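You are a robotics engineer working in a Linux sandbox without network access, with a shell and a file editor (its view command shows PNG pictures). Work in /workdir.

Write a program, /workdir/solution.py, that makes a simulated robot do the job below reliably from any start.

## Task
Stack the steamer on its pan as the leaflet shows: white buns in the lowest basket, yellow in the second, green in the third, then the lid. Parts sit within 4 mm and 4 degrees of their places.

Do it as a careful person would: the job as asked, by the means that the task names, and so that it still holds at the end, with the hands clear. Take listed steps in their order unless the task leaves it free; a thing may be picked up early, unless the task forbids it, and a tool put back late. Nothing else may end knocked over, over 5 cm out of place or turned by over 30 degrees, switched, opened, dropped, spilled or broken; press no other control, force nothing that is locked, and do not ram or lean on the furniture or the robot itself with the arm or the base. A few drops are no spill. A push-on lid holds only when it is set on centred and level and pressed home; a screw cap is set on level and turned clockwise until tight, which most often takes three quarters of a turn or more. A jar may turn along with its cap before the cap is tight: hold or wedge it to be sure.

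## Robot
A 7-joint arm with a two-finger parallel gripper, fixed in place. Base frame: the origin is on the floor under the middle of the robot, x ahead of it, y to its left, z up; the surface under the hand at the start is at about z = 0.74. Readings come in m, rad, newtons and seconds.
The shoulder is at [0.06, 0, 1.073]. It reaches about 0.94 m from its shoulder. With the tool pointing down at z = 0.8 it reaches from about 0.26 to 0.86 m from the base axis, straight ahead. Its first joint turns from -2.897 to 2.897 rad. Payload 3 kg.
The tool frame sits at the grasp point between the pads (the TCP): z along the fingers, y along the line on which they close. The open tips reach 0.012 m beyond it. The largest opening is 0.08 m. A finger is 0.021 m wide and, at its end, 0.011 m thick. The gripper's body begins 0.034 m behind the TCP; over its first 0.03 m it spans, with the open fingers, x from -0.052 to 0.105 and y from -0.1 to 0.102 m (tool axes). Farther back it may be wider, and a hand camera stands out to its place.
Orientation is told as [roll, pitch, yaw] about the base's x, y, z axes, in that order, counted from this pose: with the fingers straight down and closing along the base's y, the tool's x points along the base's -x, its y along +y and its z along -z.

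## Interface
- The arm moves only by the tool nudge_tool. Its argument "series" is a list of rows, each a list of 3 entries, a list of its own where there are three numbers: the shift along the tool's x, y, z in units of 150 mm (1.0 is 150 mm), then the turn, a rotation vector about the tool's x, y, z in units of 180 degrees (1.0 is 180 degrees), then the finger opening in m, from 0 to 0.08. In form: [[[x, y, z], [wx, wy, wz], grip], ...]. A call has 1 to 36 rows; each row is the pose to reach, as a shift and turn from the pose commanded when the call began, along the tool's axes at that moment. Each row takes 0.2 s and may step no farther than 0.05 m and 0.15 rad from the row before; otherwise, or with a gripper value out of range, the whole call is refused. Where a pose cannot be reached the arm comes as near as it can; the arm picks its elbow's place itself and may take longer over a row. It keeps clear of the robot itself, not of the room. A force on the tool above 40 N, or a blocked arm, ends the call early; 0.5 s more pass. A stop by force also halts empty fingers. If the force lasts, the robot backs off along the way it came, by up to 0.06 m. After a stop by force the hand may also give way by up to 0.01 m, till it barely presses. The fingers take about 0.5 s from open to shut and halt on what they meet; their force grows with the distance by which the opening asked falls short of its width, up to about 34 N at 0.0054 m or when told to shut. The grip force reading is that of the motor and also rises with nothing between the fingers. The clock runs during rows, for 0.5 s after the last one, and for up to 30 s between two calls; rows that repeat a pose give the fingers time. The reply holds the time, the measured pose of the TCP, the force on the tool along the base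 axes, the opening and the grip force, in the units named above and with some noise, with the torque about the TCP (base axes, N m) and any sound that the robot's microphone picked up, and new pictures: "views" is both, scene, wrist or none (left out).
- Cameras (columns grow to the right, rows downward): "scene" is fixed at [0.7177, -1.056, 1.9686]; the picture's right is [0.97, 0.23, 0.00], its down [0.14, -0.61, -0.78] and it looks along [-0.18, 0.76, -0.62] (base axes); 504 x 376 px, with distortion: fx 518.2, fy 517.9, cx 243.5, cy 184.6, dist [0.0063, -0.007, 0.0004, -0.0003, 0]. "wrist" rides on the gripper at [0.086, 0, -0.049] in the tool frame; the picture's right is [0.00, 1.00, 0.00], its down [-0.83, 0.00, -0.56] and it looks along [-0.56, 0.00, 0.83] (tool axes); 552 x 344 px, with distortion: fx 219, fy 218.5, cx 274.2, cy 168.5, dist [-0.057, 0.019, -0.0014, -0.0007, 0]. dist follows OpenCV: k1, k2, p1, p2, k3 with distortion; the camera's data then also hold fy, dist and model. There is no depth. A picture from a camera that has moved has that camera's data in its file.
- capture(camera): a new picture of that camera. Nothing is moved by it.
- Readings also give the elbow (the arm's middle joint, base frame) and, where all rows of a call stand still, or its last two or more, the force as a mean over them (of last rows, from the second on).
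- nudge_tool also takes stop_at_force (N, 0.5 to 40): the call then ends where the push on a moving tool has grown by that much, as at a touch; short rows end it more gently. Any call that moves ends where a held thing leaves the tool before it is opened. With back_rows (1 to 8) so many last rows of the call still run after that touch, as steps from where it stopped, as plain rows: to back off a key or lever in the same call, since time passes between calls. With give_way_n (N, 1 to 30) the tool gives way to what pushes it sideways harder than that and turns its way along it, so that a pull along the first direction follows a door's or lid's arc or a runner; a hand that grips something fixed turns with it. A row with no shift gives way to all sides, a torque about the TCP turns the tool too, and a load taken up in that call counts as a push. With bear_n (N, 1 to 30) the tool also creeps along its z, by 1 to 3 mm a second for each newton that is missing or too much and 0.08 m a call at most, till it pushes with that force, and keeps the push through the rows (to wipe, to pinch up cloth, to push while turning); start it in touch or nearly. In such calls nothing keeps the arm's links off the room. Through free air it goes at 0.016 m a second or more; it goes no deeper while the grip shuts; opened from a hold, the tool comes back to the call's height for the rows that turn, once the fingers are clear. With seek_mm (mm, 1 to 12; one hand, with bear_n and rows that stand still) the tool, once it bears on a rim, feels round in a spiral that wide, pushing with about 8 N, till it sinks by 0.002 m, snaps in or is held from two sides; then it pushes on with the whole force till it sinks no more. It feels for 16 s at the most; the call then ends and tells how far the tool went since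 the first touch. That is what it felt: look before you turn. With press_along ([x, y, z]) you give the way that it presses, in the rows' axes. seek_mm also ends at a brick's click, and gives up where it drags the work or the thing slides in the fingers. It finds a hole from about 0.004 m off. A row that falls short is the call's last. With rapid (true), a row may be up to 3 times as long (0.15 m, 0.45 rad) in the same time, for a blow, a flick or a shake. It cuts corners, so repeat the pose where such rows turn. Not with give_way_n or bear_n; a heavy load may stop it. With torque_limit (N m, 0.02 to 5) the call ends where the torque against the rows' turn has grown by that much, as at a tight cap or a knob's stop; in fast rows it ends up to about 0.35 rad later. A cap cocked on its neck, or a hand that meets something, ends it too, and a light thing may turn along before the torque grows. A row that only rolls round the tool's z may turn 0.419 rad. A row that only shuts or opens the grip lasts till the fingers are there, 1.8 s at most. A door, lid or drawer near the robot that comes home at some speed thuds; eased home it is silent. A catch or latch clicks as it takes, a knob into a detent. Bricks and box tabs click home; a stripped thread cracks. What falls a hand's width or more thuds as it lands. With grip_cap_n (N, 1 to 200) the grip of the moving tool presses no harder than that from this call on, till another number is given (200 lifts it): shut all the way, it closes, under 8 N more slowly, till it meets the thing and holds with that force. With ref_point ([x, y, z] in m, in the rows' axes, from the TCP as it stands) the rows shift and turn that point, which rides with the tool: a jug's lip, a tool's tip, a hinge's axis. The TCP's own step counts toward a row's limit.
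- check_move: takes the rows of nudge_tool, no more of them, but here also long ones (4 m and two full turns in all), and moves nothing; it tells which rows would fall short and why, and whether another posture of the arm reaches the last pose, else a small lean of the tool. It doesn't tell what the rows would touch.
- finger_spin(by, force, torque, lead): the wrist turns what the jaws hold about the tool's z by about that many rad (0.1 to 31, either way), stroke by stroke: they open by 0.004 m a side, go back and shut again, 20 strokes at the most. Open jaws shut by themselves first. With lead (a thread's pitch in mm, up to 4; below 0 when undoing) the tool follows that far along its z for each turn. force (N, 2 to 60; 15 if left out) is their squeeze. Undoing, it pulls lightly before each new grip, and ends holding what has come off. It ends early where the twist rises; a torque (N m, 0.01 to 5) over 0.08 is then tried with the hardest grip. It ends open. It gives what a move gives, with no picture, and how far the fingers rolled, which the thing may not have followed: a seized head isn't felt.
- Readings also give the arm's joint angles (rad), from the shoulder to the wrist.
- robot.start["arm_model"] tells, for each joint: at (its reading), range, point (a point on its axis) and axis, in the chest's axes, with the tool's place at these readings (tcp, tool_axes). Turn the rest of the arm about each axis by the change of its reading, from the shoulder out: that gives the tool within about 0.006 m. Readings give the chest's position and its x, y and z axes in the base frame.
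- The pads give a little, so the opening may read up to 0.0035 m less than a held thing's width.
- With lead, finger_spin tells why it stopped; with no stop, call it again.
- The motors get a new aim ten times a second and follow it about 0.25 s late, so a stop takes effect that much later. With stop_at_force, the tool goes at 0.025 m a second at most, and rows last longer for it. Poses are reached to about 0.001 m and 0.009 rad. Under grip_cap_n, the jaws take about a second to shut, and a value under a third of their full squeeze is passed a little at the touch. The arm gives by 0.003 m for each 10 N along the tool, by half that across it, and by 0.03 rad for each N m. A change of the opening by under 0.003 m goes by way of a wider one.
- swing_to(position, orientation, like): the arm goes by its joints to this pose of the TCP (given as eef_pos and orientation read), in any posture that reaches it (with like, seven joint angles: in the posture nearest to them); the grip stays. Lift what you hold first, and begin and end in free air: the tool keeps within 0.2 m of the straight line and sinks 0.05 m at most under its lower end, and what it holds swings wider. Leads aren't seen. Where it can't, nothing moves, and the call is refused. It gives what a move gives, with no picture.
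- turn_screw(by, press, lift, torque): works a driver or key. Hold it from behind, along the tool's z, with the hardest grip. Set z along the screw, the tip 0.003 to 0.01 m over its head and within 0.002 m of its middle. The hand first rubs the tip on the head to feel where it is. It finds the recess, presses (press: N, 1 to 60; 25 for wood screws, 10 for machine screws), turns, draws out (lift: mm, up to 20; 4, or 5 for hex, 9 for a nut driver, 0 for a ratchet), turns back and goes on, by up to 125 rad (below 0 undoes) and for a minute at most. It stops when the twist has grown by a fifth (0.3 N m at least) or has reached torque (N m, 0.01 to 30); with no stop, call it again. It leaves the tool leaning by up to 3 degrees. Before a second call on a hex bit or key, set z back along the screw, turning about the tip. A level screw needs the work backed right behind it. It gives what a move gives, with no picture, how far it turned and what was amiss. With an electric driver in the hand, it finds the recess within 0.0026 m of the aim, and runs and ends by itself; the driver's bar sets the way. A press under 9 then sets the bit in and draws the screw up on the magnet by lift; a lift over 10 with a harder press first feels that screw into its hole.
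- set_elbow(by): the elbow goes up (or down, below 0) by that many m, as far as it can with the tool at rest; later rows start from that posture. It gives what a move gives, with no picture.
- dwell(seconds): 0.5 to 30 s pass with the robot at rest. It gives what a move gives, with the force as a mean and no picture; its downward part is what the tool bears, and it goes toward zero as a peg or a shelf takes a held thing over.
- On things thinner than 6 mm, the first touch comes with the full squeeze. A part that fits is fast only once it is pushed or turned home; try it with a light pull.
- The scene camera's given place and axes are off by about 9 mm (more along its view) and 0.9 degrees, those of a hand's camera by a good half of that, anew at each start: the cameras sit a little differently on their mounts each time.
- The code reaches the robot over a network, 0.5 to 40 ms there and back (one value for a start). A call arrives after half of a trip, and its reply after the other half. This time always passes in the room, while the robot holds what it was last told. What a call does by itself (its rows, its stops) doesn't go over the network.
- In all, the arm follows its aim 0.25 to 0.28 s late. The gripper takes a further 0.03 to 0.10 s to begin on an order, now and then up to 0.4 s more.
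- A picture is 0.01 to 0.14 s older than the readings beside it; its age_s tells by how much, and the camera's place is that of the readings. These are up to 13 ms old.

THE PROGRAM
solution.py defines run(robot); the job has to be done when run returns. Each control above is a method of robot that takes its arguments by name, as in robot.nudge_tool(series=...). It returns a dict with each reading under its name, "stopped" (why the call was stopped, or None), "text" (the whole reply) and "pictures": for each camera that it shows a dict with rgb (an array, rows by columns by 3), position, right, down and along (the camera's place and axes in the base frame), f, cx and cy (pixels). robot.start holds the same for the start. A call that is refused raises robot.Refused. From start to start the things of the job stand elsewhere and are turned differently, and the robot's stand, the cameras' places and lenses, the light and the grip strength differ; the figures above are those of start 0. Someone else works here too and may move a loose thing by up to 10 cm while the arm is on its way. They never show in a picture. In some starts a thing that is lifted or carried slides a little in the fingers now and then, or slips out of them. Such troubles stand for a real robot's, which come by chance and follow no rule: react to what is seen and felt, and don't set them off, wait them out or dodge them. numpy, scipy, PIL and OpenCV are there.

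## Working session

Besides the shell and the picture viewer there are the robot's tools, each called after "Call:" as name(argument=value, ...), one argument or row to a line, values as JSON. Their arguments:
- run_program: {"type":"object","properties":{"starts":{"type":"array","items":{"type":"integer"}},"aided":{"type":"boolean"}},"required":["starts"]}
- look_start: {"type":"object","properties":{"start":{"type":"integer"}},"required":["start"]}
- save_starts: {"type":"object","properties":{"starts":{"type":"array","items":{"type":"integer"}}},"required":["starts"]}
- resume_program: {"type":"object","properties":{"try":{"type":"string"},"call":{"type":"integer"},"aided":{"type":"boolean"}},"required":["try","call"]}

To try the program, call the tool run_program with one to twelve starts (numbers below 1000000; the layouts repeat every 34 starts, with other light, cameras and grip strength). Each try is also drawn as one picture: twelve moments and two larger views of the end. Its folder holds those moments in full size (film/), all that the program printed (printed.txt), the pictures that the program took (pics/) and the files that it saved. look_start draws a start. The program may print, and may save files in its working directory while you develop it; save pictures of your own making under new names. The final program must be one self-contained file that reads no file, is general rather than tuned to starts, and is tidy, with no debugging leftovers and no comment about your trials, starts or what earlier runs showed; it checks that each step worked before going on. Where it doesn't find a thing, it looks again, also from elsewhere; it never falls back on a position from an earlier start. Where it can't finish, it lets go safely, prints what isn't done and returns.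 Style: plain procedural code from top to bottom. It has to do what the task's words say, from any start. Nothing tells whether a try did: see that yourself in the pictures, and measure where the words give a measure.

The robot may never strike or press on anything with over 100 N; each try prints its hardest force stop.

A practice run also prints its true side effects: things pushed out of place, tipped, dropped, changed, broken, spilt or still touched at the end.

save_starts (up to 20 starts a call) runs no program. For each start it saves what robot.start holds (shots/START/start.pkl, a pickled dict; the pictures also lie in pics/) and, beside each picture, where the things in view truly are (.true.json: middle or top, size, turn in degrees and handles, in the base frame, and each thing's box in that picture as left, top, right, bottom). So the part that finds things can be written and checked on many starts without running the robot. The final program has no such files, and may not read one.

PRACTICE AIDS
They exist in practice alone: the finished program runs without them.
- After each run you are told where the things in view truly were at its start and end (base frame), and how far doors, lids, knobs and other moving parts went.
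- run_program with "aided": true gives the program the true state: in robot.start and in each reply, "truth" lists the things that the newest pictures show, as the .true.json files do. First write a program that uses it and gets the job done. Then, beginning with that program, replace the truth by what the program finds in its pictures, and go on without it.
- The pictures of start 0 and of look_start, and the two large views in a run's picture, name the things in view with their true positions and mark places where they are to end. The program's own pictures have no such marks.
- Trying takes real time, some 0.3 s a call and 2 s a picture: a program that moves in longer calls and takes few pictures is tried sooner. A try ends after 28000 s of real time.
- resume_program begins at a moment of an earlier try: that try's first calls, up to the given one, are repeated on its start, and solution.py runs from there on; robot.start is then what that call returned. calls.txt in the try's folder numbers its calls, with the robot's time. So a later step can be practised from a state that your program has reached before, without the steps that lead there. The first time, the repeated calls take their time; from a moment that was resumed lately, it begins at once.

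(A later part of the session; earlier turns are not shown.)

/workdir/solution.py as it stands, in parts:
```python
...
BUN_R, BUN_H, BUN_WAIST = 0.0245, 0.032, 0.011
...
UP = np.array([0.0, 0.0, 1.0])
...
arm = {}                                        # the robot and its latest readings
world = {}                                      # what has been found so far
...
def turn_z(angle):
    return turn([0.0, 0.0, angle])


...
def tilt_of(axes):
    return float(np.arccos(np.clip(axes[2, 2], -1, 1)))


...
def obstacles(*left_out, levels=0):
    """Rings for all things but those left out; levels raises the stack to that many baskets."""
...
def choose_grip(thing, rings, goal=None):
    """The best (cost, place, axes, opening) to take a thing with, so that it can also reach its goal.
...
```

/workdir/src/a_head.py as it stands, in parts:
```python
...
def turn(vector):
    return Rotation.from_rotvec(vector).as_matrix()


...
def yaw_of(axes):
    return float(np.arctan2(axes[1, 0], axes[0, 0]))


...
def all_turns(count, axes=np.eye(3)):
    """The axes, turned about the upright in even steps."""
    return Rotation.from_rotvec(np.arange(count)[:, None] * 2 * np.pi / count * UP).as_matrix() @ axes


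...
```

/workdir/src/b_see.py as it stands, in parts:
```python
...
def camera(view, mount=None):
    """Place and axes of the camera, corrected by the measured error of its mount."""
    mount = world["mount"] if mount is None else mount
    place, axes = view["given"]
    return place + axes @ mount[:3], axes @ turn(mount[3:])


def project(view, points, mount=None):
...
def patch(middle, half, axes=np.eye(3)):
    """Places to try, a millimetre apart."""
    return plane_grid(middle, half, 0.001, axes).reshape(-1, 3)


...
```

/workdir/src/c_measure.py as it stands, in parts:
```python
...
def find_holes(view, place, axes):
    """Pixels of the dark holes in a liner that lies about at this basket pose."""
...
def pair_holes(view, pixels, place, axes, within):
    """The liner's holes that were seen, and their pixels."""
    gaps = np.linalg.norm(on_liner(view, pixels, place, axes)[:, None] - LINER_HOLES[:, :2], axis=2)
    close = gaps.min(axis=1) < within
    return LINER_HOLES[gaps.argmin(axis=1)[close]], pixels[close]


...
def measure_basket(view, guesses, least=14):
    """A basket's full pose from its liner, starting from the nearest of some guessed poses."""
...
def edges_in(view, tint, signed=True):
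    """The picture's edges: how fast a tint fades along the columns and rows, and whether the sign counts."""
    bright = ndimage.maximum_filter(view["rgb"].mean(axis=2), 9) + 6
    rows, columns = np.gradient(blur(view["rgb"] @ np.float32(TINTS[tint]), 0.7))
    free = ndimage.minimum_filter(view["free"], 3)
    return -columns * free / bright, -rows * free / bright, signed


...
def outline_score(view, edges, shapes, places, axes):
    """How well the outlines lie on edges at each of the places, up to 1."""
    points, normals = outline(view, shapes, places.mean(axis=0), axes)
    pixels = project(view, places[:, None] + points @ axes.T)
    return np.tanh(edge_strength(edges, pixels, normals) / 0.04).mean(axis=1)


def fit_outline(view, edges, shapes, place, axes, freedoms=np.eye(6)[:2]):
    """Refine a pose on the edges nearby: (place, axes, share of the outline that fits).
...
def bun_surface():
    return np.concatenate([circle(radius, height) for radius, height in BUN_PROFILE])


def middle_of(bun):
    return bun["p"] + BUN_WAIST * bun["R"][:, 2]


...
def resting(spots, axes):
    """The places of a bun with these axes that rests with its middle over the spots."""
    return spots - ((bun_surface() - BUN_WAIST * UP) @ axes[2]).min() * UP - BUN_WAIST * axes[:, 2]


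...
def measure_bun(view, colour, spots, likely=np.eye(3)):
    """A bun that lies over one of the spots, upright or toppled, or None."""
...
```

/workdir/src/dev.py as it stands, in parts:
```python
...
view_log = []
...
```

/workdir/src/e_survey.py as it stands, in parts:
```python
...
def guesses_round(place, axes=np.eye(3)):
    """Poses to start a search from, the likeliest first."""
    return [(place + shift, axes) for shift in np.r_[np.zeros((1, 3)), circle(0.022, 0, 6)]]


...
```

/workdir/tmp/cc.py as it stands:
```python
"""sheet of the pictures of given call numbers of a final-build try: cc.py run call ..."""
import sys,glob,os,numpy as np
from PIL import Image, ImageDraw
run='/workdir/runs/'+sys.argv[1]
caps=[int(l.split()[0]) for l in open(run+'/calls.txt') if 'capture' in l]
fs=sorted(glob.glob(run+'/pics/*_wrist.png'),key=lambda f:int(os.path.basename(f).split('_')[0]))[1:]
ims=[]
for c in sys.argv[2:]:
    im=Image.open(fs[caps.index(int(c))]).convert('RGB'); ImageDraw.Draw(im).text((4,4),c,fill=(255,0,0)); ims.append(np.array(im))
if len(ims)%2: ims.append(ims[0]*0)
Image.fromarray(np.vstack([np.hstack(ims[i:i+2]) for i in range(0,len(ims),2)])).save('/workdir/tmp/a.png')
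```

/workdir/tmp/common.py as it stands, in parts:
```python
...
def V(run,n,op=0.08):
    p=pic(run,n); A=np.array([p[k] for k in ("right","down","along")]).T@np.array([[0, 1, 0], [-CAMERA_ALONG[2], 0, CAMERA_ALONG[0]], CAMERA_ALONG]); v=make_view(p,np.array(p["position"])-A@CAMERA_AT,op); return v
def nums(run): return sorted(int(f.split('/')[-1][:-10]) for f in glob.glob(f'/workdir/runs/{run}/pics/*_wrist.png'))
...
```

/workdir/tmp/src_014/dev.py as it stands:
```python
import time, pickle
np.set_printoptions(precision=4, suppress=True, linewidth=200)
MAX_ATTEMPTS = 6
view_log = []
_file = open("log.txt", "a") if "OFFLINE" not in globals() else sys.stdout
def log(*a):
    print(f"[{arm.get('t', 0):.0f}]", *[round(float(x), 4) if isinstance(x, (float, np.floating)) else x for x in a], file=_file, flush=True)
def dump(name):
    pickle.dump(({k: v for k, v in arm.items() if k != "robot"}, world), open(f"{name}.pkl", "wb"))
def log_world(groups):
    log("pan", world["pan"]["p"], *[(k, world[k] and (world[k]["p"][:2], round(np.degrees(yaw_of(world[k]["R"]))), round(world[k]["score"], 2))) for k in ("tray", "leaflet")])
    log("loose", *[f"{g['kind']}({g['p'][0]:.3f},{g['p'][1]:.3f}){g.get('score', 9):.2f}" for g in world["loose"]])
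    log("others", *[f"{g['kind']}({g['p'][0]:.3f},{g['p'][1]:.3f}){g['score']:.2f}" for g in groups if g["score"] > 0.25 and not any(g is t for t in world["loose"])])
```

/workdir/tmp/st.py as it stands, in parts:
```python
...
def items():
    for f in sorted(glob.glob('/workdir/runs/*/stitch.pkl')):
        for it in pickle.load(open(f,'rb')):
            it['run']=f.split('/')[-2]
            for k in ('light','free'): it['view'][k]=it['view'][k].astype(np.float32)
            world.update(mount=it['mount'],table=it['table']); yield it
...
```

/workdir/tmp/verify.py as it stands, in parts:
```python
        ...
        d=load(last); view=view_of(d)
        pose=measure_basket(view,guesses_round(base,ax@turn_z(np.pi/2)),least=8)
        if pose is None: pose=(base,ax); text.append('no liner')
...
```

Call:
run_program(
  starts=[262,263,264,265,266,267,268,269,270,271,272,273],
)

```text
start 262: the program ran to its end; ended at 746 s after 427 calls; force stops 0; side effects: none; picture: runs/050_start262/film.png
truly, at the start (base frame, m): steamer pan middle [0.201, 0.427, 0.775], turned -49.0 degrees; steamer basket middle [0.036, 0.56, 0.766], turned -52.0 degrees; white bun middle [0.253, 0.238, 0.756], turned 111.0 degrees; white bun middle [0.576, 0.429, 0.756], turned -51.0 degrees; white bun middle [0.522, 0.511, 0.756], turned -49.0 degrees; steamer basket middle [-0.144, 0.755, 0.766], turned -115.0 degrees; yellow bun middle [0.385, 0.293, 0.76], turned -28.0 degrees; yellow bun middle [0.598, 0.253, 0.756], turned 47.0 degrees; yellow bun middle [0.666, 0.355, 0.756], turned -132.0 degrees; steamer basket middle [0.161, 0.738, 0.766], turned 46.0 degrees; green bun middle [0.398, 0.162, 0.756], turned -8.0 degrees; green bun middle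 [0.52, 0.201, 0.756], turned -135.0 degrees; green bun middle [0.484, 0.392, 0.76], turned 89.0 degrees; woven lid middle [0.355, 0.582, 0.763], turned -53.0 degrees; bun tray middle [0.435, 0.343, 0.746], turned -45.0 degrees
truly, at the end (base frame, m): steamer pan middle [0.201, 0.427, 0.775], turned -49.0 degrees; steamer basket middle [0.2, 0.428, 0.828], turned -48.0 degrees; steamer basket middle [0.2, 0.428, 0.916], turned 131.0 degrees; steamer basket middle [0.2, 0.428, 0.872], turned 131.0 degrees; woven lid middle [0.2, 0.427, 0.957], turned -49.0 degrees
truly, parts that move: light switch rocker turns from -7 (shut) to 7 (open) degrees: -7 at the start, -7 to -7 on the way, -7 at the end
The steamer is stacked.

start 263: the program ran to its end; ended at 711 s after 423 calls; force stops 0; side effects: none; picture: runs/050_start263/film.png
truly, at the start (base frame, m): steamer pan middle [0.424, -0.179, 0.775], turned -91.0 degrees; steamer basket middle [0.415, 0.055, 0.766], turned -100.0 degrees; white bun middle [0.48, -0.345, 0.76], turned -90.0 degrees; white bun middle [0.371, -0.34, 0.756], turned -39.0 degrees; white bun middle [0.609, -0.33, 0.76], turned -140.0 degrees; steamer basket middle [0.657, 0.249, 0.766], turned -143.0 degrees; yellow bun middle [0.496, -0.45, 0.76], turned -177.0 degrees; yellow bun middle [0.513, -0.582, 0.756], turned 54.0 degrees; yellow bun middle [0.715, -0.319, 0.756], turned -95.0 degrees; steamer basket middle [0.623, 0.011, 0.766], turned -4.0 degrees; green bun middle [0.411, -0.557, 0.756], turned -155.0 degrees; green bun middle [0.644, -0.573, 0.756], turned 94.0 degrees; green bun middle [0.717, -0.395, 0.756], turned 93.0 degrees; woven lid middle [0.677, -0.182, 0.763], turned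 -89.0 degrees
truly, at the end (base frame, m): steamer pan middle [0.424, -0.179, 0.775], turned -91.0 degrees; steamer basket middle [0.424, -0.179, 0.828], turned -91.0 degrees; steamer basket middle [0.423, -0.18, 0.916], turned 89.0 degrees; steamer basket middle [0.424, -0.18, 0.872], turned -91.0 degrees; woven lid middle [0.422, -0.179, 0.957], turned -91.0 degrees
The steamer is stacked.

start 264: the program ran to its end; ended at 1075 s after 636 calls; force stops 0; side effects: none; picture: runs/050_start264/film.png
truly, at the start (base frame, m): steamer pan middle [0.238, 0.402, 0.775], turned 4.0 degrees; steamer basket middle [0.033, 0.395, 0.766], turned 0.0 degrees; white bun middle [0.392, 0.418, 0.76], turned 67.0 degrees; white bun middle [0.547, 0.296, 0.756], turned -103.0 degrees; white bun middle [0.571, 0.664, 0.756], turned 101.0 degrees; steamer basket middle [-0.155, 0.576, 0.766], turned 37.0 degrees; yellow bun middle [0.387, 0.322, 0.756], turned 81.0 degrees; yellow bun middle [0.487, 0.415, 0.76], turned -59.0 degrees; yellow bun middle [0.465, 0.663, 0.756], turned 8.0 degrees; steamer basket middle [0.038, 0.608, 0.766], turned 81.0 degrees; green bun middle [0.641, 0.443, 0.756], turned -40.0 degrees; green bun middle [0.383, 0.671, 0.756], turned -74.0 degrees; green bun middle [0.465, 0.57, 0.76], turned 134.0 degrees; woven lid middle [0.229, 0.614, 0.763], turned 5.0 degrees
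truly, at the end (base frame, m): steamer pan middle [0.238, 0.402, 0.775], turned 4.0 degrees; steamer basket middle [0.238, 0.402, 0.828], turned 4.0 degrees; steamer basket middle [0.238, 0.402, 0.916], turned 4.0 degrees; steamer basket middle [0.239, 0.402, 0.872], turned 4.0 degrees; woven lid middle [0.238, 0.402, 0.957], turned 4.0 degrees
Looking again: the white bun slipped out.
Looking again: the white bun may have rolled.
Looking again: the basket slipped out.
Looking again: the basket slipped out.
The steamer is stacked.

start 265: the program ran to its end; ended at 835 s after 483 calls; force stops 0; side effects: none; picture: runs/050_start265/film.png
truly, at the start (base frame, m): steamer pan middle [0.23, 0.4, 0.775], turned 0.0 degrees; steamer basket middle [0.023, 0.378, 0.766], turned -3.0 degrees; white bun middle [0.453, 0.297, 0.756], turned 162.0 degrees; white bun middle [0.438, 0.525, 0.76], turned -11.0 degrees; white bun middle [0.627, 0.533, 0.756], turned 19.0 degrees; steamer basket middle [-0.268, 0.48, 0.766], turned 133.0 degrees; yellow bun middle [0.648, 0.416, 0.756], turned 116.0 degrees; yellow bun middle [0.569, 0.692, 0.756], turned 148.0 degrees; yellow bun middle [0.46, 0.674, 0.756], turned -43.0 degrees; steamer basket middle [0.038, 0.584, 0.766], turned 91.0 degrees; green bun middle [0.549, 0.363, 0.756], turned -94.0 degrees; green bun middle [0.369, 0.356, 0.756], turned 54.0 degrees; green bun middle [0.373, 0.671, 0.756], turned 86.0 degrees; woven lid middle [0.232, 0.625, 0.763], turned 6.0 degrees
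truly, at the end (base frame, m): steamer pan middle [0.23, 0.4, 0.775], turned 0.0 degrees; steamer basket middle [0.23, 0.4, 0.828], turned 0.0 degrees; steamer basket middle [0.23, 0.4, 0.916], turned 0.0 degrees; steamer basket middle [0.23, 0.4, 0.872], turned 0.0 degrees; woven lid middle [0.23, 0.399, 0.957], turned 0.0 degrees
The steamer is stacked.

start 266: the program ran to its end; ended at 1526 s after 897 calls; force stops 0; side effects: none; picture: runs/050_start266/film.png
truly, at the start (base frame, m): steamer pan middle [0.35, 0.447, 0.775], turned -44.0 degrees; steamer basket middle [0.169, 0.553, 0.766], turned -48.0 degrees; white bun middle [0.437, 0.225, 0.756], turned 75.0 degrees; white bun middle [0.719, 0.234, 0.756], turned 108.0 degrees; white bun middle [0.642, 0.509, 0.756], turned 118.0 degrees; steamer basket middle [0.037, 0.799, 0.766], turned 29.0 degrees; yellow bun middle [0.566, 0.098, 0.756], turned 90.0 degrees; yellow bun middle [0.631, 0.347, 0.76], turned -29.0 degrees; yellow bun middle [0.591, 0.416, 0.76], turned -171.0 degrees; steamer basket middle [0.28, 0.715, 0.766], turned 45.0 degrees; green bun middle [0.535, 0.279, 0.76], turned -98.0 degrees; green bun middle [0.385, 0.283, 0.756], turned -141.0 degrees; green bun middle [0.751, 0.406, 0.756], turned 167.0 degrees; woven lid middle [0.498, 0.591, 0.763], turned -47.0 degrees
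truly, at the end (base frame, m): steamer pan middle [0.35, 0.447, 0.775], turned -44.0 degrees; steamer basket middle [0.35, 0.447, 0.828], turned -44.0 degrees; steamer basket middle [0.349, 0.448, 0.916], turned -44.0 degrees; steamer basket middle [0.349, 0.447, 0.872], turned -44.0 degrees; woven lid middle [0.35, 0.448, 0.957], turned -44.0 degrees
Looking again: the fingers met something on the way to the white bun.
Looking again: the white bun slipped out.
Looking again: the white bun slipped out.
Looking again: the yellow bun slipped out.
Looking again: the green bun slipped out.
Looking again: the green bun is not where it was.
Looking again: the green bun is not where it was.
Looking again: the green bun is not where it was.
Looking again: the green bun is not where it was.
Looking again: the green bun may have rolled.
The steamer is stacked.

start 267: the program ran to its end; ended at 975 s after 562 calls; force stops 0; side effects: none; picture: runs/050_start267/film.png
truly, at the start (base frame, m): steamer pan middle [0.28, 0.425, 0.775], turned -45.0 degrees; steamer basket middle [0.111, 0.529, 0.766], turned -39.0 degrees; white bun middle [0.422, 0.164, 0.756], turned -1.0 degrees; white bun middle [0.37, 0.238, 0.756], turned -113.0 degrees; white bun middle [0.568, 0.377, 0.76], turned -171.0 degrees; steamer basket middle [0.102, 0.851, 0.766], turned -36.0 degrees; yellow bun middle [0.448, 0.301, 0.76], turned 144.0 degrees; yellow bun middle [0.516, 0.124, 0.756], turned 34.0 degrees; yellow bun middle [0.62, 0.201, 0.756], turned 151.0 degrees; steamer basket middle [0.25, 0.698, 0.766], turned 60.0 degrees; green bun middle [0.506, 0.244, 0.76], turned -11.0 degrees; green bun middle [0.49, 0.443, 0.76], turned -21.0 degrees;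 green bun middle [0.601, 0.472, 0.756], turned -53.0 degrees; woven lid middle [0.428, 0.584, 0.763], turned -55.0 degrees
truly, at the end (base frame, m): steamer pan middle [0.28, 0.425, 0.775], turned -45.0 degrees; steamer basket middle [0.28, 0.426, 0.828], turned -45.0 degrees; steamer basket middle [0.279, 0.426, 0.916], turned -45.0 degrees; steamer basket middle [0.28, 0.425, 0.872], turned -45.0 degrees; woven lid middle [0.28, 0.426, 0.957], turned -45.0 degrees
truly, parts that move: light switch rocker turns from -7 (shut) to 7 (open) degrees: -7 at the start, -7 to -7 on the way, -7 at the end
Looking again: the yellow bun slipped out.
Looking again: the yellow bun is not where it was.
Looking again: the yellow bun may have rolled.
The steamer is stacked.

start 268: the program ran to its end; ended at 1092 s after 647 calls; force stops 0; side effects: none; picture: runs/050_start268/film.png
truly, at the start (base frame, m): steamer pan middle [0.419, 0.36, 0.775], turned -43.0 degrees; steamer basket middle [0.259, 0.488, 0.766], turned -51.0 degrees; white bun middle [0.588, 0.213, 0.76], turned 118.0 degrees; white bun middle [0.675, 0.2, 0.76], turned -51.0 degrees; white bun middle [0.738, 0.402, 0.756], turned 18.0 degrees; steamer basket middle [0.138, 0.708, 0.766], turned 63.0 degrees; yellow bun middle [0.449, 0.188, 0.756], turned -149.0 degrees; yellow bun middle [0.806, 0.186, 0.756], turned 38.0 degrees; yellow bun middle [0.647, 0.371, 0.76], turned 72.0 degrees; steamer basket middle [0.384, 0.65, 0.766], turned 51.0 degrees; green bun middle [0.522, 0.144, 0.756], turned -78.0 degrees; green bun middle [0.598, 0.322, 0.76], turned 39.0 degrees; green bun middle [0.807, 0.306, 0.756], turned -121.0 degrees; woven lid middle [0.566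, 0.511, 0.763], turned -40.0 degrees
truly, at the end (base frame, m): steamer pan middle [0.419, 0.36, 0.775], turned -43.0 degrees; steamer basket middle [0.419, 0.36, 0.828], turned -43.0 degrees; steamer basket middle [0.419, 0.361, 0.916], turned -43.0 degrees; steamer basket middle [0.419, 0.361, 0.872], turned -43.0 degrees; woven lid middle [0.418, 0.361, 0.957], turned -43.0 degrees
Looking again: the white bun slipped out.
Looking again: the yellow bun is not where it was.
Looking again: there is no clear way.
Looking again: there is no clear way.
Looking again: there is no clear way.
Looking again: the basket slipped out.
The steamer is stacked.

start 269: the program ran to its end; ended at 892 s after 510 calls; force stops 0; side effects: none; picture: runs/050_start269/film.png
truly, at the start (base frame, m): steamer pan middle [0.552, 0.085, 0.775], turned -45.0 degrees; steamer basket middle [0.396, 0.199, 0.766], turned -49.0 degrees; white bun middle [0.676, -0.018, 0.76], turned 158.0 degrees; white bun middle [0.803, 0.016, 0.76], turned 16.0 degrees; white bun middle [0.911, 0.111, 0.756], turned 61.0 degrees; steamer basket middle [0.305, 0.466, 0.766], turned 151.0 degrees; yellow bun middle [0.705, -0.166, 0.756], turned 101.0 degrees; yellow bun middle [0.937, -0.116, 0.756], turned -63.0 degrees; yellow bun middle [0.893, 0.001, 0.76], turned -42.0 degrees; steamer basket middle [0.56, 0.365, 0.766], turned 37.0 degrees; green bun middle [0.809, -0.239, 0.756], turned 79.0 degrees; green bun middle [0.601, -0.079, 0.756], turned 10.0 degrees; green bun middle [0.826, 0.177, 0.756], turned -173.0 degrees; woven lid middle [0.706, 0.237, 0.763], turned -45.0 degrees
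truly, at the end (base frame, m): steamer pan middle [0.552, 0.085, 0.775], turned -45.0 degrees; steamer basket middle [0.552, 0.084, 0.828], turned -45.0 degrees; steamer basket middle [0.552, 0.085, 0.916], turned 135.0 degrees; steamer basket middle [0.552, 0.085, 0.872], turned -45.0 degrees; woven lid middle [0.553, 0.085, 0.957], turned -45.0 degrees
The steamer is stacked.

start 270: the program ran to its end; ended at 1035 s after 596 calls; force stops 0; side effects: none; picture: runs/050_start270/film.png
truly, at the start (base frame, m): steamer pan middle [0.235, 0.401, 0.775], turned -180.0 degrees; steamer basket middle [0.044, 0.348, 0.766], turned 1.0 degrees; white bun middle [0.395, 0.43, 0.76], turned 0.0 degrees; white bun middle [0.489, 0.483, 0.76], turned -137.0 degrees; white bun middle [0.647, 0.634, 0.756], turned -114.0 degrees; steamer basket middle [-0.178, 0.475, 0.766], turned 14.0 degrees; yellow bun middle [0.509, 0.34, 0.756], turned 88.0 degrees; yellow bun middle [0.36, 0.3, 0.756], turned -95.0 degrees; yellow bun middle [0.382, 0.661, 0.756], turned -76.0 degrees; steamer basket middle [0.034, 0.553, 0.766], turned 87.0 degrees; green bun middle [0.635, 0.303, 0.756], turned -102.0 degrees; green bun middle [0.382, 0.508, 0.76], turned 111.0 degrees; green bun middle [0.489, 0.71, 0.756], turned -61.0 degrees; woven lid middle [0.229, 0.615, 0.763], turned -6.0 degrees; leaflet middle [0.215, 0.819, 0.873], turned 2.0 degrees
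truly, at the end (base frame, m): steamer pan middle [0.235, 0.401, 0.775], turned -180.0 degrees; steamer basket middle [0.235, 0.401, 0.828], turned 1.0 degrees; white bun middle [0.235, 0.437, 0.828], turned -60.0 degrees; white bun middle [0.204, 0.383, 0.828], turned -177.0 degrees; white bun middle [0.621, 0.717, 0.756], turned -114.0 degrees; steamer basket middle [-0.178, 0.475, 0.766], turned 14.0 degrees; yellow bun middle [0.509, 0.34, 0.756], turned 88.0 degrees; yellow bun middle [0.36, 0.3, 0.756], turned -95.0 degrees; yellow bun middle [0.382, 0.661, 0.756], turned -76.0 degrees; steamer basket middle [0.034, 0.553, 0.766], turned 87.0 degrees; green bun middle [0.635, 0.303, 0.756], turned -102.0 degrees; green bun middle [0.382, 0.508, 0.76], turned 111.0 degrees; green bun middle [0.489, 0.71, 0.756], turned -61.0 degrees; woven lid middle [0.229, 0.615, 0.763], turned -6.0 degrees
Looking again: the white bun is not where it was.
Looking again: the fingers have no room round the white bun.
Looking again: the fingers have no room round the white bun.
Looking again: the fingers have no room round the white bun.
Looking again: the fingers have no room round the white bun.
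Looking again: the fingers have no room round the white bun.
Looking again: the fingers have no room round the white bun.
Looking again: the fingers have no room round the white bun.
Looking again: the fingers have no room round the white bun.
Looking again: the fingers have no room round the white bun.
Looking again: the fingers have no room round the white bun.
Looking again: the fingers have no room round the white bun.
Looking again: the fingers have no room round the white bun.
Looking again: the fingers have no room round the white bun.
Looking again: the fingers have no room round the white bun.
Looking again: the fingers have no room round the white bun.
Looking again: the fingers have no room round the white bun.
Looking again: the fingers have no room round the white bun.
Not done. Not in place: 2 basket(s), 1 lid(s), 3 green bun(s), 3 yellow bun(s), 1 white bun(s).

start 271: the program ran to its end; ended at 812 s after 472 calls; force stops 0; side effects: none; picture: runs/050_start271/film.png
truly, at the start (base frame, m): steamer pan middle [0.342, 0.414, 0.775], turned -48.0 degrees; steamer basket middle [0.178, 0.553, 0.766], turned -53.0 degrees; white bun middle [0.477, 0.343, 0.76], turned -45.0 degrees; white bun middle [0.629, 0.282, 0.76], turned -127.0 degrees; white bun middle [0.672, 0.471, 0.756], turned -46.0 degrees; steamer basket middle [0.084, 0.803, 0.766], turned 134.0 degrees; yellow bun middle [0.527, 0.293, 0.76], turned -28.0 degrees; yellow bun middle [0.389, 0.257, 0.756], turned -49.0 degrees; yellow bun middle [0.622, 0.555, 0.756], turned 39.0 degrees; steamer basket middle [0.33, 0.737, 0.766], turned 29.0 degrees; green bun middle [0.47, 0.204, 0.756], turned -131.0 degrees; green bun middle [0.784, 0.423, 0.756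], turned -88.0 degrees; green bun middle [0.559, 0.411, 0.76], turned -166.0 degrees; woven lid middle [0.476, 0.576, 0.763], turned -47.0 degrees; bun tray middle [0.576, 0.343, 0.746], turned -45.0 degrees
truly, at the end (base frame, m): steamer pan middle [0.342, 0.414, 0.775], turned -48.0 degrees; steamer basket middle [0.341, 0.414, 0.828], turned -48.0 degrees; steamer basket middle [0.341, 0.414, 0.916], turned 132.0 degrees; steamer basket middle [0.341, 0.413, 0.872], turned -48.0 degrees; woven lid middle [0.341, 0.413, 0.957], turned -48.0 degrees
Looking again: the yellow bun slipped out.
The steamer is stacked.

start 272: the program ran to its end; ended at 766 s after 442 calls; force stops 0; side effects: none; picture: runs/050_start272/film.png
truly, at the start (base frame, m): steamer pan middle [0.269, 0.346, 0.775], turned -43.0 degrees; steamer basket middle [0.116, 0.466, 0.766], turned -42.0 degrees; white bun middle [0.324, 0.183, 0.756], turned -174.0 degrees; white bun middle [0.506, 0.272, 0.76], turned 5.0 degrees; white bun middle [0.719, 0.27, 0.756], turned 92.0 degrees; steamer basket middle [0.036, 0.808, 0.766], turned 87.0 degrees; yellow bun middle [0.456, 0.223, 0.76], turned -28.0 degrees; yellow bun middle [0.595, 0.245, 0.76], turned 63.0 degrees; yellow bun middle [0.506, 0.371, 0.76], turned 72.0 degrees; steamer basket middle [0.235, 0.651, 0.766], turned 57.0 degrees; green bun middle [0.541, 0.075, 0.756], turned -87.0 degrees; green bun middle [0.574, 0.435, 0.756], turned 57.0 degrees; green bun middle [0.656, 0.359, 0.756], turned -66.0 degrees; woven lid middle [0.447, 0.506, 0.763], turned -44.0 degrees
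truly, at the end (base frame, m): steamer pan middle [0.269, 0.346, 0.775], turned -43.0 degrees; steamer basket middle [0.269, 0.346, 0.828], turned -43.0 degrees; steamer basket middle [0.268, 0.348, 0.916], turned 136.0 degrees; steamer basket middle [0.268, 0.347, 0.872], turned -44.0 degrees; woven lid middle [0.269, 0.348, 0.957], turned -43.0 degrees
truly, parts that move: light switch rocker turns from -7 (shut) to 7 (open) degrees: -7 at the start, -7 to -7 on the way, -7 at the end
Looking again: the yellow bun is not where it was.
The steamer is stacked.

start 273: the program ran to its end; ended at 851 s after 500 calls; force stops 0; side effects: none; picture: runs/050_start273/film.png
truly, at the start (base frame, m): steamer pan middle [0.379, -0.245, 0.775], turned -95.0 degrees; steamer basket middle [0.425, -0.037, 0.766], turned -85.0 degrees; white bun middle [0.343, -0.398, 0.756], turned 121.0 degrees; white bun middle [0.582, -0.429, 0.76], turned -156.0 degrees; white bun middle [0.644, -0.632, 0.756], turned -87.0 degrees; steamer basket middle [0.481, 0.218, 0.766], turned -132.0 degrees; yellow bun middle [0.43, -0.465, 0.76], turned -73.0 degrees; yellow bun middle [0.326, -0.618, 0.756], turned -60.0 degrees; yellow bun middle [0.69, -0.529, 0.756], turned 85.0 degrees; steamer basket middle [0.618, -0.027, 0.766], turned 93.0 degrees; green bun middle [0.339, -0.526, 0.756], turned -105.0 degrees; green bun middle [0.45, -0.386, 0.76], turned -96.0 degrees; green bun middle [0.667, -0.372, 0.756], turned -123.0 degrees; woven lid middle [0.611, -0.243, 0.763], turned -89.0 degrees
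truly, at the end (base frame, m): steamer pan middle [0.379, -0.245, 0.775], turned -95.0 degrees; steamer basket middle [0.38, -0.244, 0.828], turned -95.0 degrees; steamer basket middle [0.379, -0.245, 0.916], turned 86.0 degrees; steamer basket middle [0.379, -0.245, 0.872], turned 86.0 degrees; woven lid middle [0.379, -0.245, 0.957], turned -95.0 degrees
Looking again: the white bun is not where it was.
The steamer is stacked.
```

```bash
cd /workdir && cp solution.py tmp/final_050.py && sed -i "s/pose=measure_basket(view,guesses_round(base,ax@turn_z(np.pi\/2)),least=8)/pose=next(filter(None,(measure_basket(view,[(base+dz*UP,ax@turn_z(np.pi\/2))],least=8) for dz in (0,-.004,.004))),None)/" tmp/verify.py && python3 tmp/verify.py 050 262:.201,.427,-49 263:.424,-.179,-91 264:.238,.402,4 265:.23,.4,0 266:.35,.447,-44 267:.28,.425,-45 268:.419,.36,-43 269:.552,.085,-45 271:.342,.414,-48 272:.269,.346,-43 273:.379,-.245,-95 2>&1 | tail -12 | cut -c1-200
cat > tmp/reach.py <<'EOF'
exec(open('/workdir/tmp/common.py').read())
arm.update(joints=np.array([.8,0,0,2.2,0,.9,0]),held=None); world['pan']={'kind':'pan','p':np.array([.235,.401,.74]),'R':turn_z(np.pi/2)}
world['area']=[np.array([.647,.634])]
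az=np.arctan2(.717,.561)
for r in np.arange(.86,.935,.005):
    bun={'kind':'white','p':np.r_[.06+r*np.cos(az),r*np.sin(az),.74],'R':np.eye(3)}
    c,o,a,op=choose_grip(bun,obstacles())
    print(round(r,3),round(c,1),((BUN_WAIST*UP-o)@a).round(4),round(np.degrees(tilt_of(-a))))
EOF
python3 tmp/reach.py
```

```text
262 w 0.5 0.3 1.3 | y 0.5 1.0 0.7 | g 1.1 1.1 0.5
263 w 0.4 1.5 2.1 | y 0.9 0.4 0.8 | g 0.5 1.0 0.8
264 w 0.2 0.8 0.2 | y 1.9 1.1 0.2 | g 0.2 0.2 0.4
265 w 1.4 1.2 1.4 | y 1.7 0.5 1.5 | g 1.2 0.3 1.3
266 w 0.2 1.2 0.2 | y 0.8 0.4 0.7 | g 0.7 0.7 0.6
267 w 0.3 0.2 0.2 | y 0.5 1.9 1.1 | g 0.4 1.0 1.1
268 w 0.3 1.0 1.2 | y 1.4 1.0 0.6 | g 0.2 0.3 0.6
269 w 0.5 0.9 1.0 | y 0.8 1.2 0.9 | g 1.2 0.9 0.9
271 w 0.8 0.6 0.3 | y 0.7 1.5 0.7 | g 0.6 1.2 0.2
272 w 1.0 1.2 0.9 | y 0.6 0.6 0.3 | g 1.3 1.0 0.1
273 w 1.7 0.3 1.5 | y 1.2 0.2 0.6 | g 0.6 1.1 0.9
0.86 1.6 [-0.006  0.     0.011] 23
0.865 1.6 [-0.006  0.     0.011] 23
0.87 2.0 [ 0.006 -0.     0.011] 29
0.875 2.2 [-0.006 -0.     0.007] 34
0.88 2.4 [-0.006 -0.     0.007] 40
0.885 2.7 [-0.006 -0.     0.011] 40
0.89 5.3 [ 0.006 -0.     0.014] 34
0.895 inf [-0.006  0.     0.007] 0
0.9 inf [-0.006  0.     0.007] 0
0.905 inf [-0.006  0.     0.007] 0
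0.91 inf [-0.006  0.     0.007] 0
0.915 inf [-0.006  0.     0.007] 0
0.92 inf [-0.006  0.     0.007] 0
0.925 inf [-0.006  0.     0.007] 0
0.93 inf [-0.006  0.     0.007] 0
0.935 inf [-0.006  0.     0.007] 0
```

View /workdir/runs/050_start270/film.png

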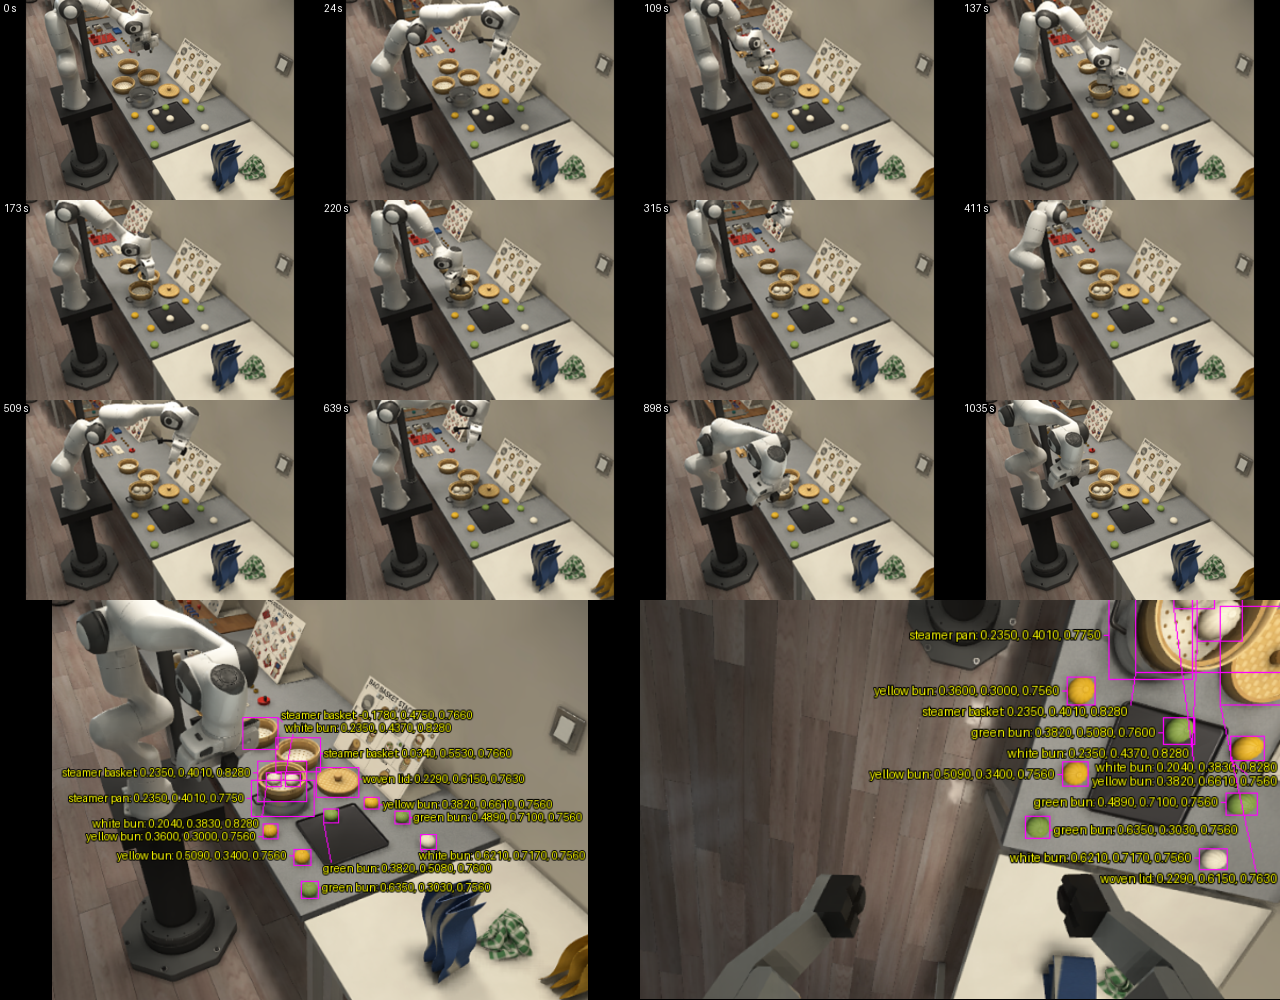

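```bash
cd /workdir && cat > tmp/seq.sh <<'EOF'
awk '{printf "%s", ($4=="capture"? "C" : $4=="swing_to"? "s" : $4=="dwell"? "" : "n")} $4=="capture"{printf "%d ", $1}' /workdir/runs/$1/calls.txt; echo
EOF
for r in 050_start266 050_start268; do echo $r; bash tmp/seq.sh $r; done
```

```text
050_start266
sC3 sC6 sC9 sC12 sC15 sC18 sC21 sC24 ssC28 sC31 sC34 sC37 sC40 ssC44 sC47 sC50 ssC54 ssC58 nnnnnssC67 nnnnnnnnsC78 sssC83 nnnC88 nnsssnnnnnnnnsC104 ssssC110 nnnC115 nnsssnnnnnnnnsC131 ssC135 nnnnnssC144 ssC148 sC151 sC154 sC157 sC160 sC163 sC166 ssC170 nnnC175 nnnnsC182 sssC187 sC190 sC193 sC196 sC199 sC202 sC205 sC208 sC211 sC214 ssC218 nnnC223 nnnnsC230 sssC235 sC238 sC241 sC244 sC247 sC250 sC253 sC256 sC259 sC262 ssC266 nnnC271 nnsssnnnnnnnnsC287 ssC291 ssC295 sC298 nnnnnssC307 nnnnnnnnsC318 sssC323 nnnC328 nnsnnsC336 sC339 sC342 sC345 sC348 sC351 sC354 sC357 sC360 sC363 sC366 ssC370 nnnC375 nnsssnnnnnnnnsC391 ssC395 nnnC400 nnssnnnnnnnnsC415 ssC419 sC422 nnnC427 nnsssnnnnnnnnsC443 ssC447 sC450 sC453 nnnnnsssC463 nnnnnnnnsC474 ssC478 nnnC483 nnssnnnnnnnnsC498 ssC502 nnnC507 nnnnssC515 sC518 sC521 sC524 sC527 sC530 sC533 sC536 sC539 sC542 sC545 ssC549 sssC554 ssssC560 sssC565 nnssssC573 ssC577 sC580 sC583 sC586 sC589 sC592 sC595 ssC599 sssC604 ssssC610 sssC615 nnssC621 ssC625 sC628 sC631 sC634 sC637 sC640 sC643 ssC647 ssC651 sssC656 sssC661 nnsssC668 sC671 sC674 sC677 sC680 sC683 sC686 sC689 ssC693 sssC698 ssssC704 ssC708 nnssssC716 sC719 sC722 sC725 sC728 sC731 sC734 sC737 ssC741 sssC746 sC749 ssssC755 nnnC760 nnssssnnnnnnnssssC779 sC782 sC785 sC788 sC791 sC794 sC797 sC800 sC803 nnnC808 nnsssnnnnnnnnsC824 ssssC830 sC833 nnnC838 nnsssnnnnnnnnsC854 ssssC860 sssC865 nnnnnsssC875 nnnnnnnnsC886 snnnnnnnsC897 
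050_start268
sC3 ssC7 sC10 sC13 sC16 sC19 sC22 sC25 ssC29 sC32 sC35 sC38 sC41 sC44 sC47 sC50 ssC54 ssC58 nnnnnssC67 nnnnnnnnsC78 sssC83 nnnC88 nnsssnnnnnnnnsC104 sssC109 nnnC114 nnnssC121 sssC126 sC129 sC132 sC135 sC138 sC141 sC144 sC147 sC150 sC153 ssC157 nnnC162 nnsssnnnnnnnnsC178 ssC182 nnnC187 nnsssnnnnnnnnsC203 ssC207 ssC211 ssC215 nnnnnsssC225 nnnnnnnnsC236 sssC241 nnssC247 ssC251 sC254 sC257 sC260 sC263 sC266 sC269 nnssC275 sC278 sC281 sC284 sC287 sC290 sC293 sC296 nnssC302 sC305 sC308 sC311 sC314 sC317 sC320 sC323 nnssC329 sC332 sC335 sC338 sC341 sC344 sC347 sC350 ssC354 nnnC359 nnssssnnnnnnnnsssC378 nnnC383 nnsssnnnnnnnnsC399 sssC404 nnnC409 nnssnnnnnnnnsC424 sssC429 nnnC434 nnsssnnnnnnnnsC450 sssC455 ssC459 ssC463 nnnnnsnnsC474 sC477 sC480 sC483 sC486 sC489 sC492 sC495 sC498 ssC502 ssC506 sC509 nnnnnsssC519 nnnnnnnnsC530 sssC535 nnnC540 nnsssnnnnnnnnsC556 ssC560 nnnC565 nnsssnnnnnnnnsC581 ssssC587 nnnC592 nnsssnnnnnnnnsC608 sssC613 sC616 nnnnnssC625 nnnnnnnnsC636 snnnnnnnsC647 
```

```bash
cd /workdir && python3 tmp/cc.py 050_start266 549 554 560 565 599 604 741 746 749 755 && cp tmp/a.png tmp/b.png && python3 tmp/cc.py 050_start268 241 254 263 354
```

```text
(no output)
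```

View /workdir/tmp/b.png

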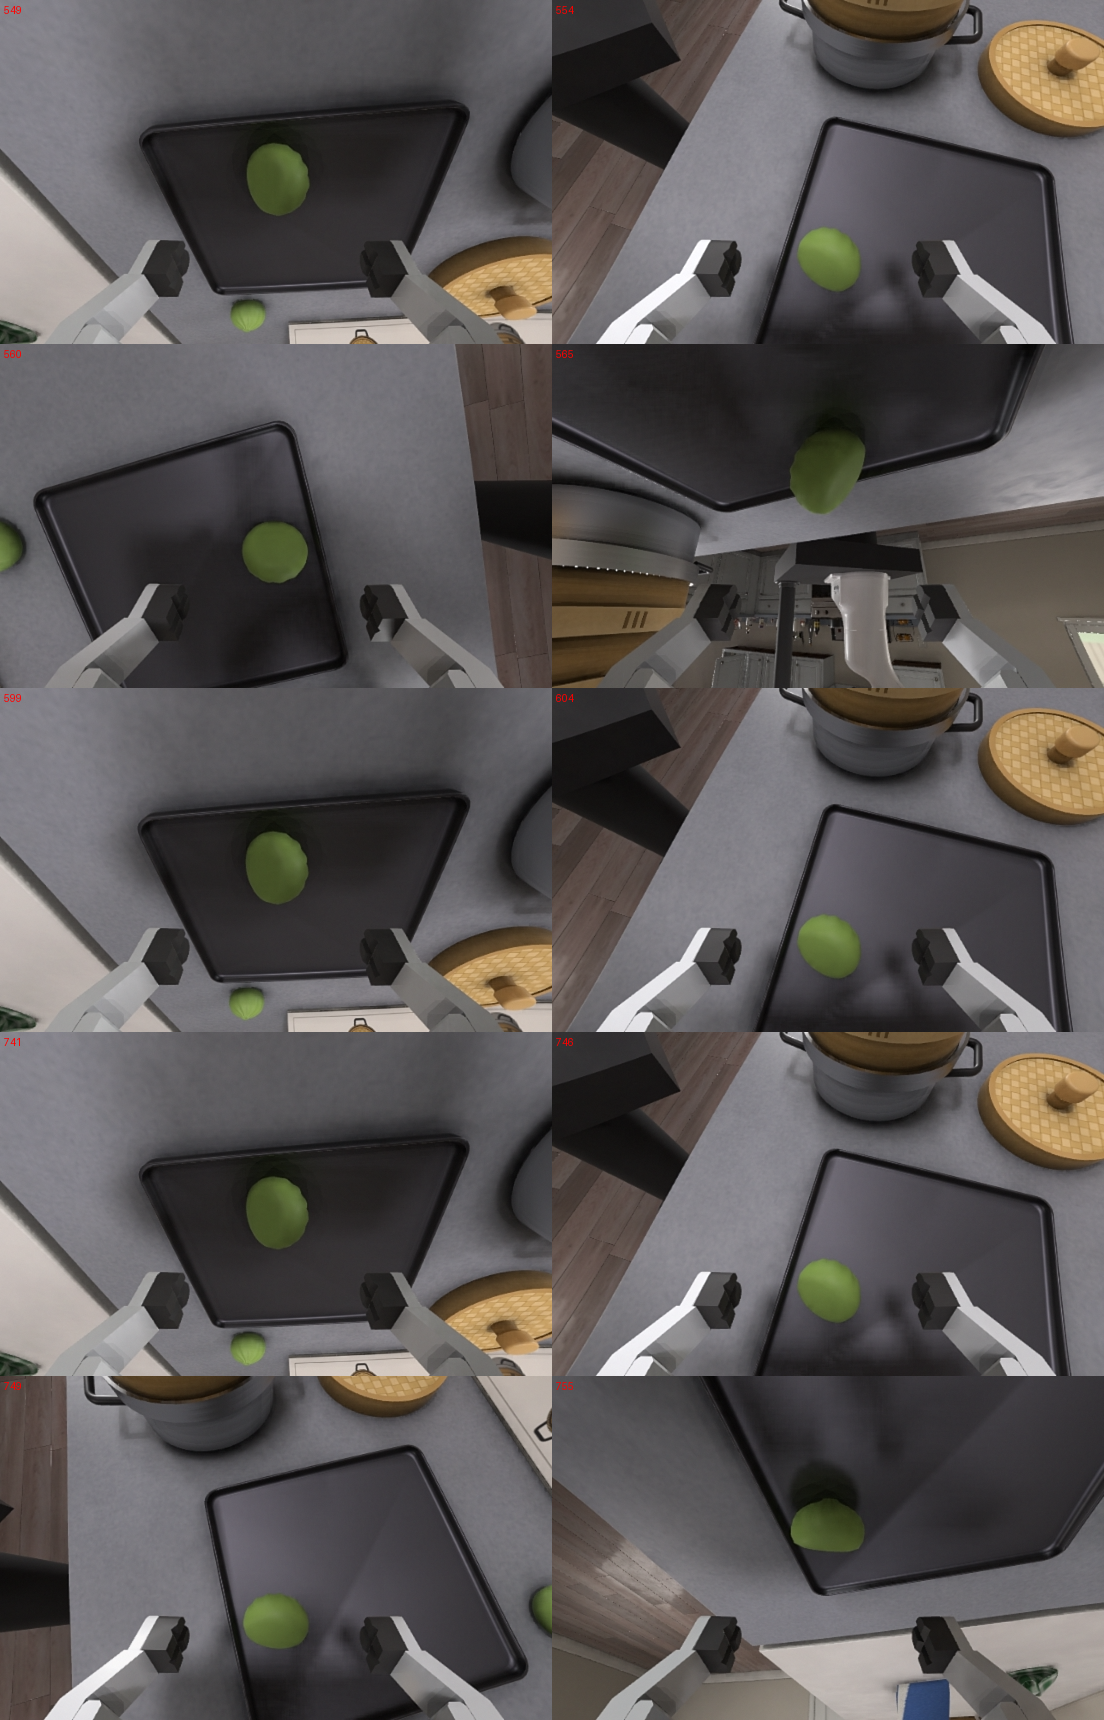

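View /workdir/tmp/a.png

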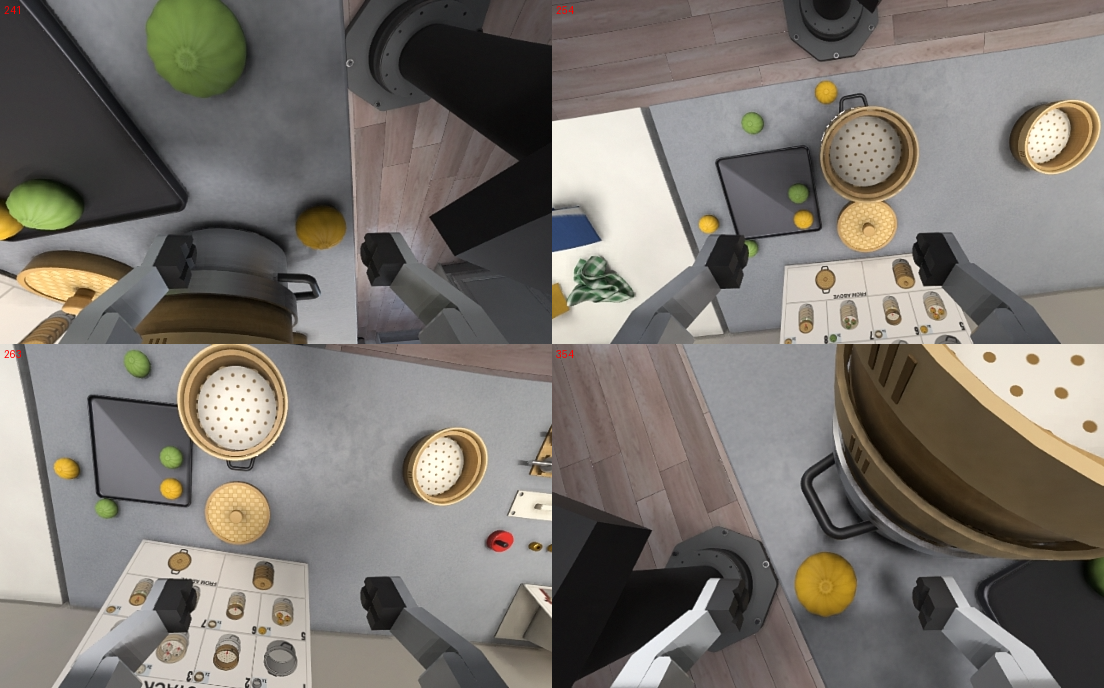

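```bash
cd /workdir && cat > tmp/fin.py <<'EOF'
"""offline helpers for tries of the final build"""
exec(open('/workdir/tmp/common.py').read())
import os
from PIL import Image
log=lambda *a:None
def callpics(run):
    caps=[int(l.split()[0]) for l in open(f'/workdir/runs/{run}/calls.txt') if 'capture' in l]
    return dict(zip(caps,nums(run)[1:]))
def calib_offline(run,places):
    best=[]
    for place in places:
        place=np.array([*place,.74]); axes=np.eye(3); looks=[]
        for n in nums(run)[8:18]:
            v=V(run,n)
            if np.linalg.norm(camera(v)[0]-place)>.3: continue
            pose=measure_basket(v,guesses_round(place,axes))
            if pose: looks.append((v,*pair_holes(v,find_holes(v,*pose),*pose,.001))); place,axes=np.r_[pose[0][:2],.74],turn_z(yaw_of(pose[1]))
        if len(looks)>len(best): best,x0=looks,np.r_[np.zeros(6),place,yaw_of(axes)]
    def errors(x): return np.r_[np.concatenate([project(v,x[6:9]+h@turn_z(x[9]).T,x[:6])-s for v,h,s in best]).ravel(),30*x[:6]]
    fit=least_squares(errors,x0,loss='soft_l1',f_scale=.3,x_scale=.01); world.update(mount=fit.x[:6],table=fit.x[8]); print('calib',len(best),fit.x.round(4),round(fit.fun.std(),3))
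def show(b): return f"{middle_of(b).round(4)} tilt {np.degrees(tilt_of(b['R'])):.0f} az {np.degrees(np.arctan2(b['R'][1,2],b['R'][0,2])):.0f}"
EOF
cat > tmp/t1.py <<'EOF'
exec(open('/workdir/tmp/fin.py').read())
run='050_start266'; calib_offline(run,[(.169,.553),(.28,.715)]); cp=callpics(run)
views={c:V(run,cp[c]) for c in (549,554,560,565,599,604,610,615,746,749,755)}
v=views[549]; eye,ax=camera(v); ray=ax@np.r_[cv2.undistortPoints(np.array([[[278.,178.]]]),v['lens'],v['dist']).ravel(),1]; mid=eye+ray*(world['table']+.004+.018-eye[2])/ray[2]; print(mid)
spots=patch(np.r_[mid[:2],world['table']+.004],.012); likely=np.eye(3)
for c,v in views.items():
    view_log.clear(); b=measure_bun(v,'green',spots,likely); print(c,b and show(b),view_log); likely=b['R'] if b else likely
E={c:edges_in(v,'green') for c,v in views.items()}; S=[bun_surface()]; res=[]
for tilt in np.radians(np.arange(80,181,8)):
    for axes in all_turns(24,turn([0,tilt,0])):
        pl=resting(spots,axes); sc=np.array([outline_score(views[c],E[c],S,pl,axes) for c in (549,554,560,565)]); i=sc.mean(0).argmax(); res.append((sc[:,i].mean(),sc[:,i].round(2),{'kind':'green','p':pl[i],'R':axes}))
res.sort(key=lambda r:-r[0])
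for r in res[:6]: print(round(r[0],3),r[1],show(r[2]))
b=res[0][2]; print([ (c,round(fit_outline(views[c],E[c],S,b['p'],b['R'])[2],2)) for c in views])
EOF
python3 tmp/t1.py 2>&1 | tail -22 | cut -c1-220
```

```text
calib 8 [ 0.0008  0.0006  0.0006  0.0031 -0.0065  0.0015  0.1703  0.5534  0.74    0.2075] 0.113
[0.5382 0.2804 0.762 ]
549 [0.5351 0.2774 0.7678] tilt 93 az -30 [(0.28, 0.16, 0.82, 93, -30)]
554 [0.5372 0.2781 0.7672] tilt 65 az 120 [(0.31, 0.0, 0.75, 93, -75, 0.94, 65, 120)]
560 [0.537  0.2788 0.764 ] tilt 180 az 0 [(0.65, 0.0, 0.97, 180, 0)]
565 [0.539  0.2774 0.7669] tilt 122 az 105 [(0.31, 0.0, 0.49, 93, 75, 0.85, 122, 105)]
599 [0.5373 0.277  0.7669] tilt 122 az 105 [(0.89, 0.0)]
604 [0.5376 0.2774 0.7669] tilt 122 az 105 [(0.86, 0.0)]
610 [0.538  0.2769 0.7669] tilt 122 az 105 [(0.99, 0.0)]
615 None [(0.58, 0.0, 0.49, 152, 150, 0.6, 122, 90)]
746 [0.5377 0.2775 0.7669] tilt 122 az 105 [(0.83, 0.0, 0.76, 93, 120)]
749 [0.5376 0.2772 0.7669] tilt 122 az 105 [(0.83, 0.0, 0.74, 93, 120)]
755 [0.5376 0.2777 0.7669] tilt 122 az 105 [(0.69, 0.0, 0.72, 152, 105, 0.78, 122, 120)]
0.98 [0.99 0.99 0.99 0.95] [0.5372 0.2764 0.7665] tilt 128 az 105
0.977 [0.99 1.   1.   0.92] [0.5372 0.2774 0.7665] tilt 128 az 120
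0.957 [0.98 0.99 1.   0.86] [0.5372 0.2774 0.7659] tilt 136 az 120
0.957 [0.99 0.99 0.99 0.86] [0.5372 0.2764 0.7671] tilt 120 az 105
0.948 [0.98 0.98 1.   0.84] [0.5372 0.2774 0.7659] tilt 136 az 105
0.928 [0.97 0.99 1.   0.76] [0.5382 0.2764 0.7671] tilt 120 az 120
[(549, np.float64(0.88)), (554, np.float64(0.9)), (560, np.float64(1.0)), (565, np.float64(0.82)), (599, np.float64(0.88)), (604, np.float64(0.9)), (610, np.float64(1.0)), (615, np.float64(0.75)), (746, np.float64(0.9)),
```

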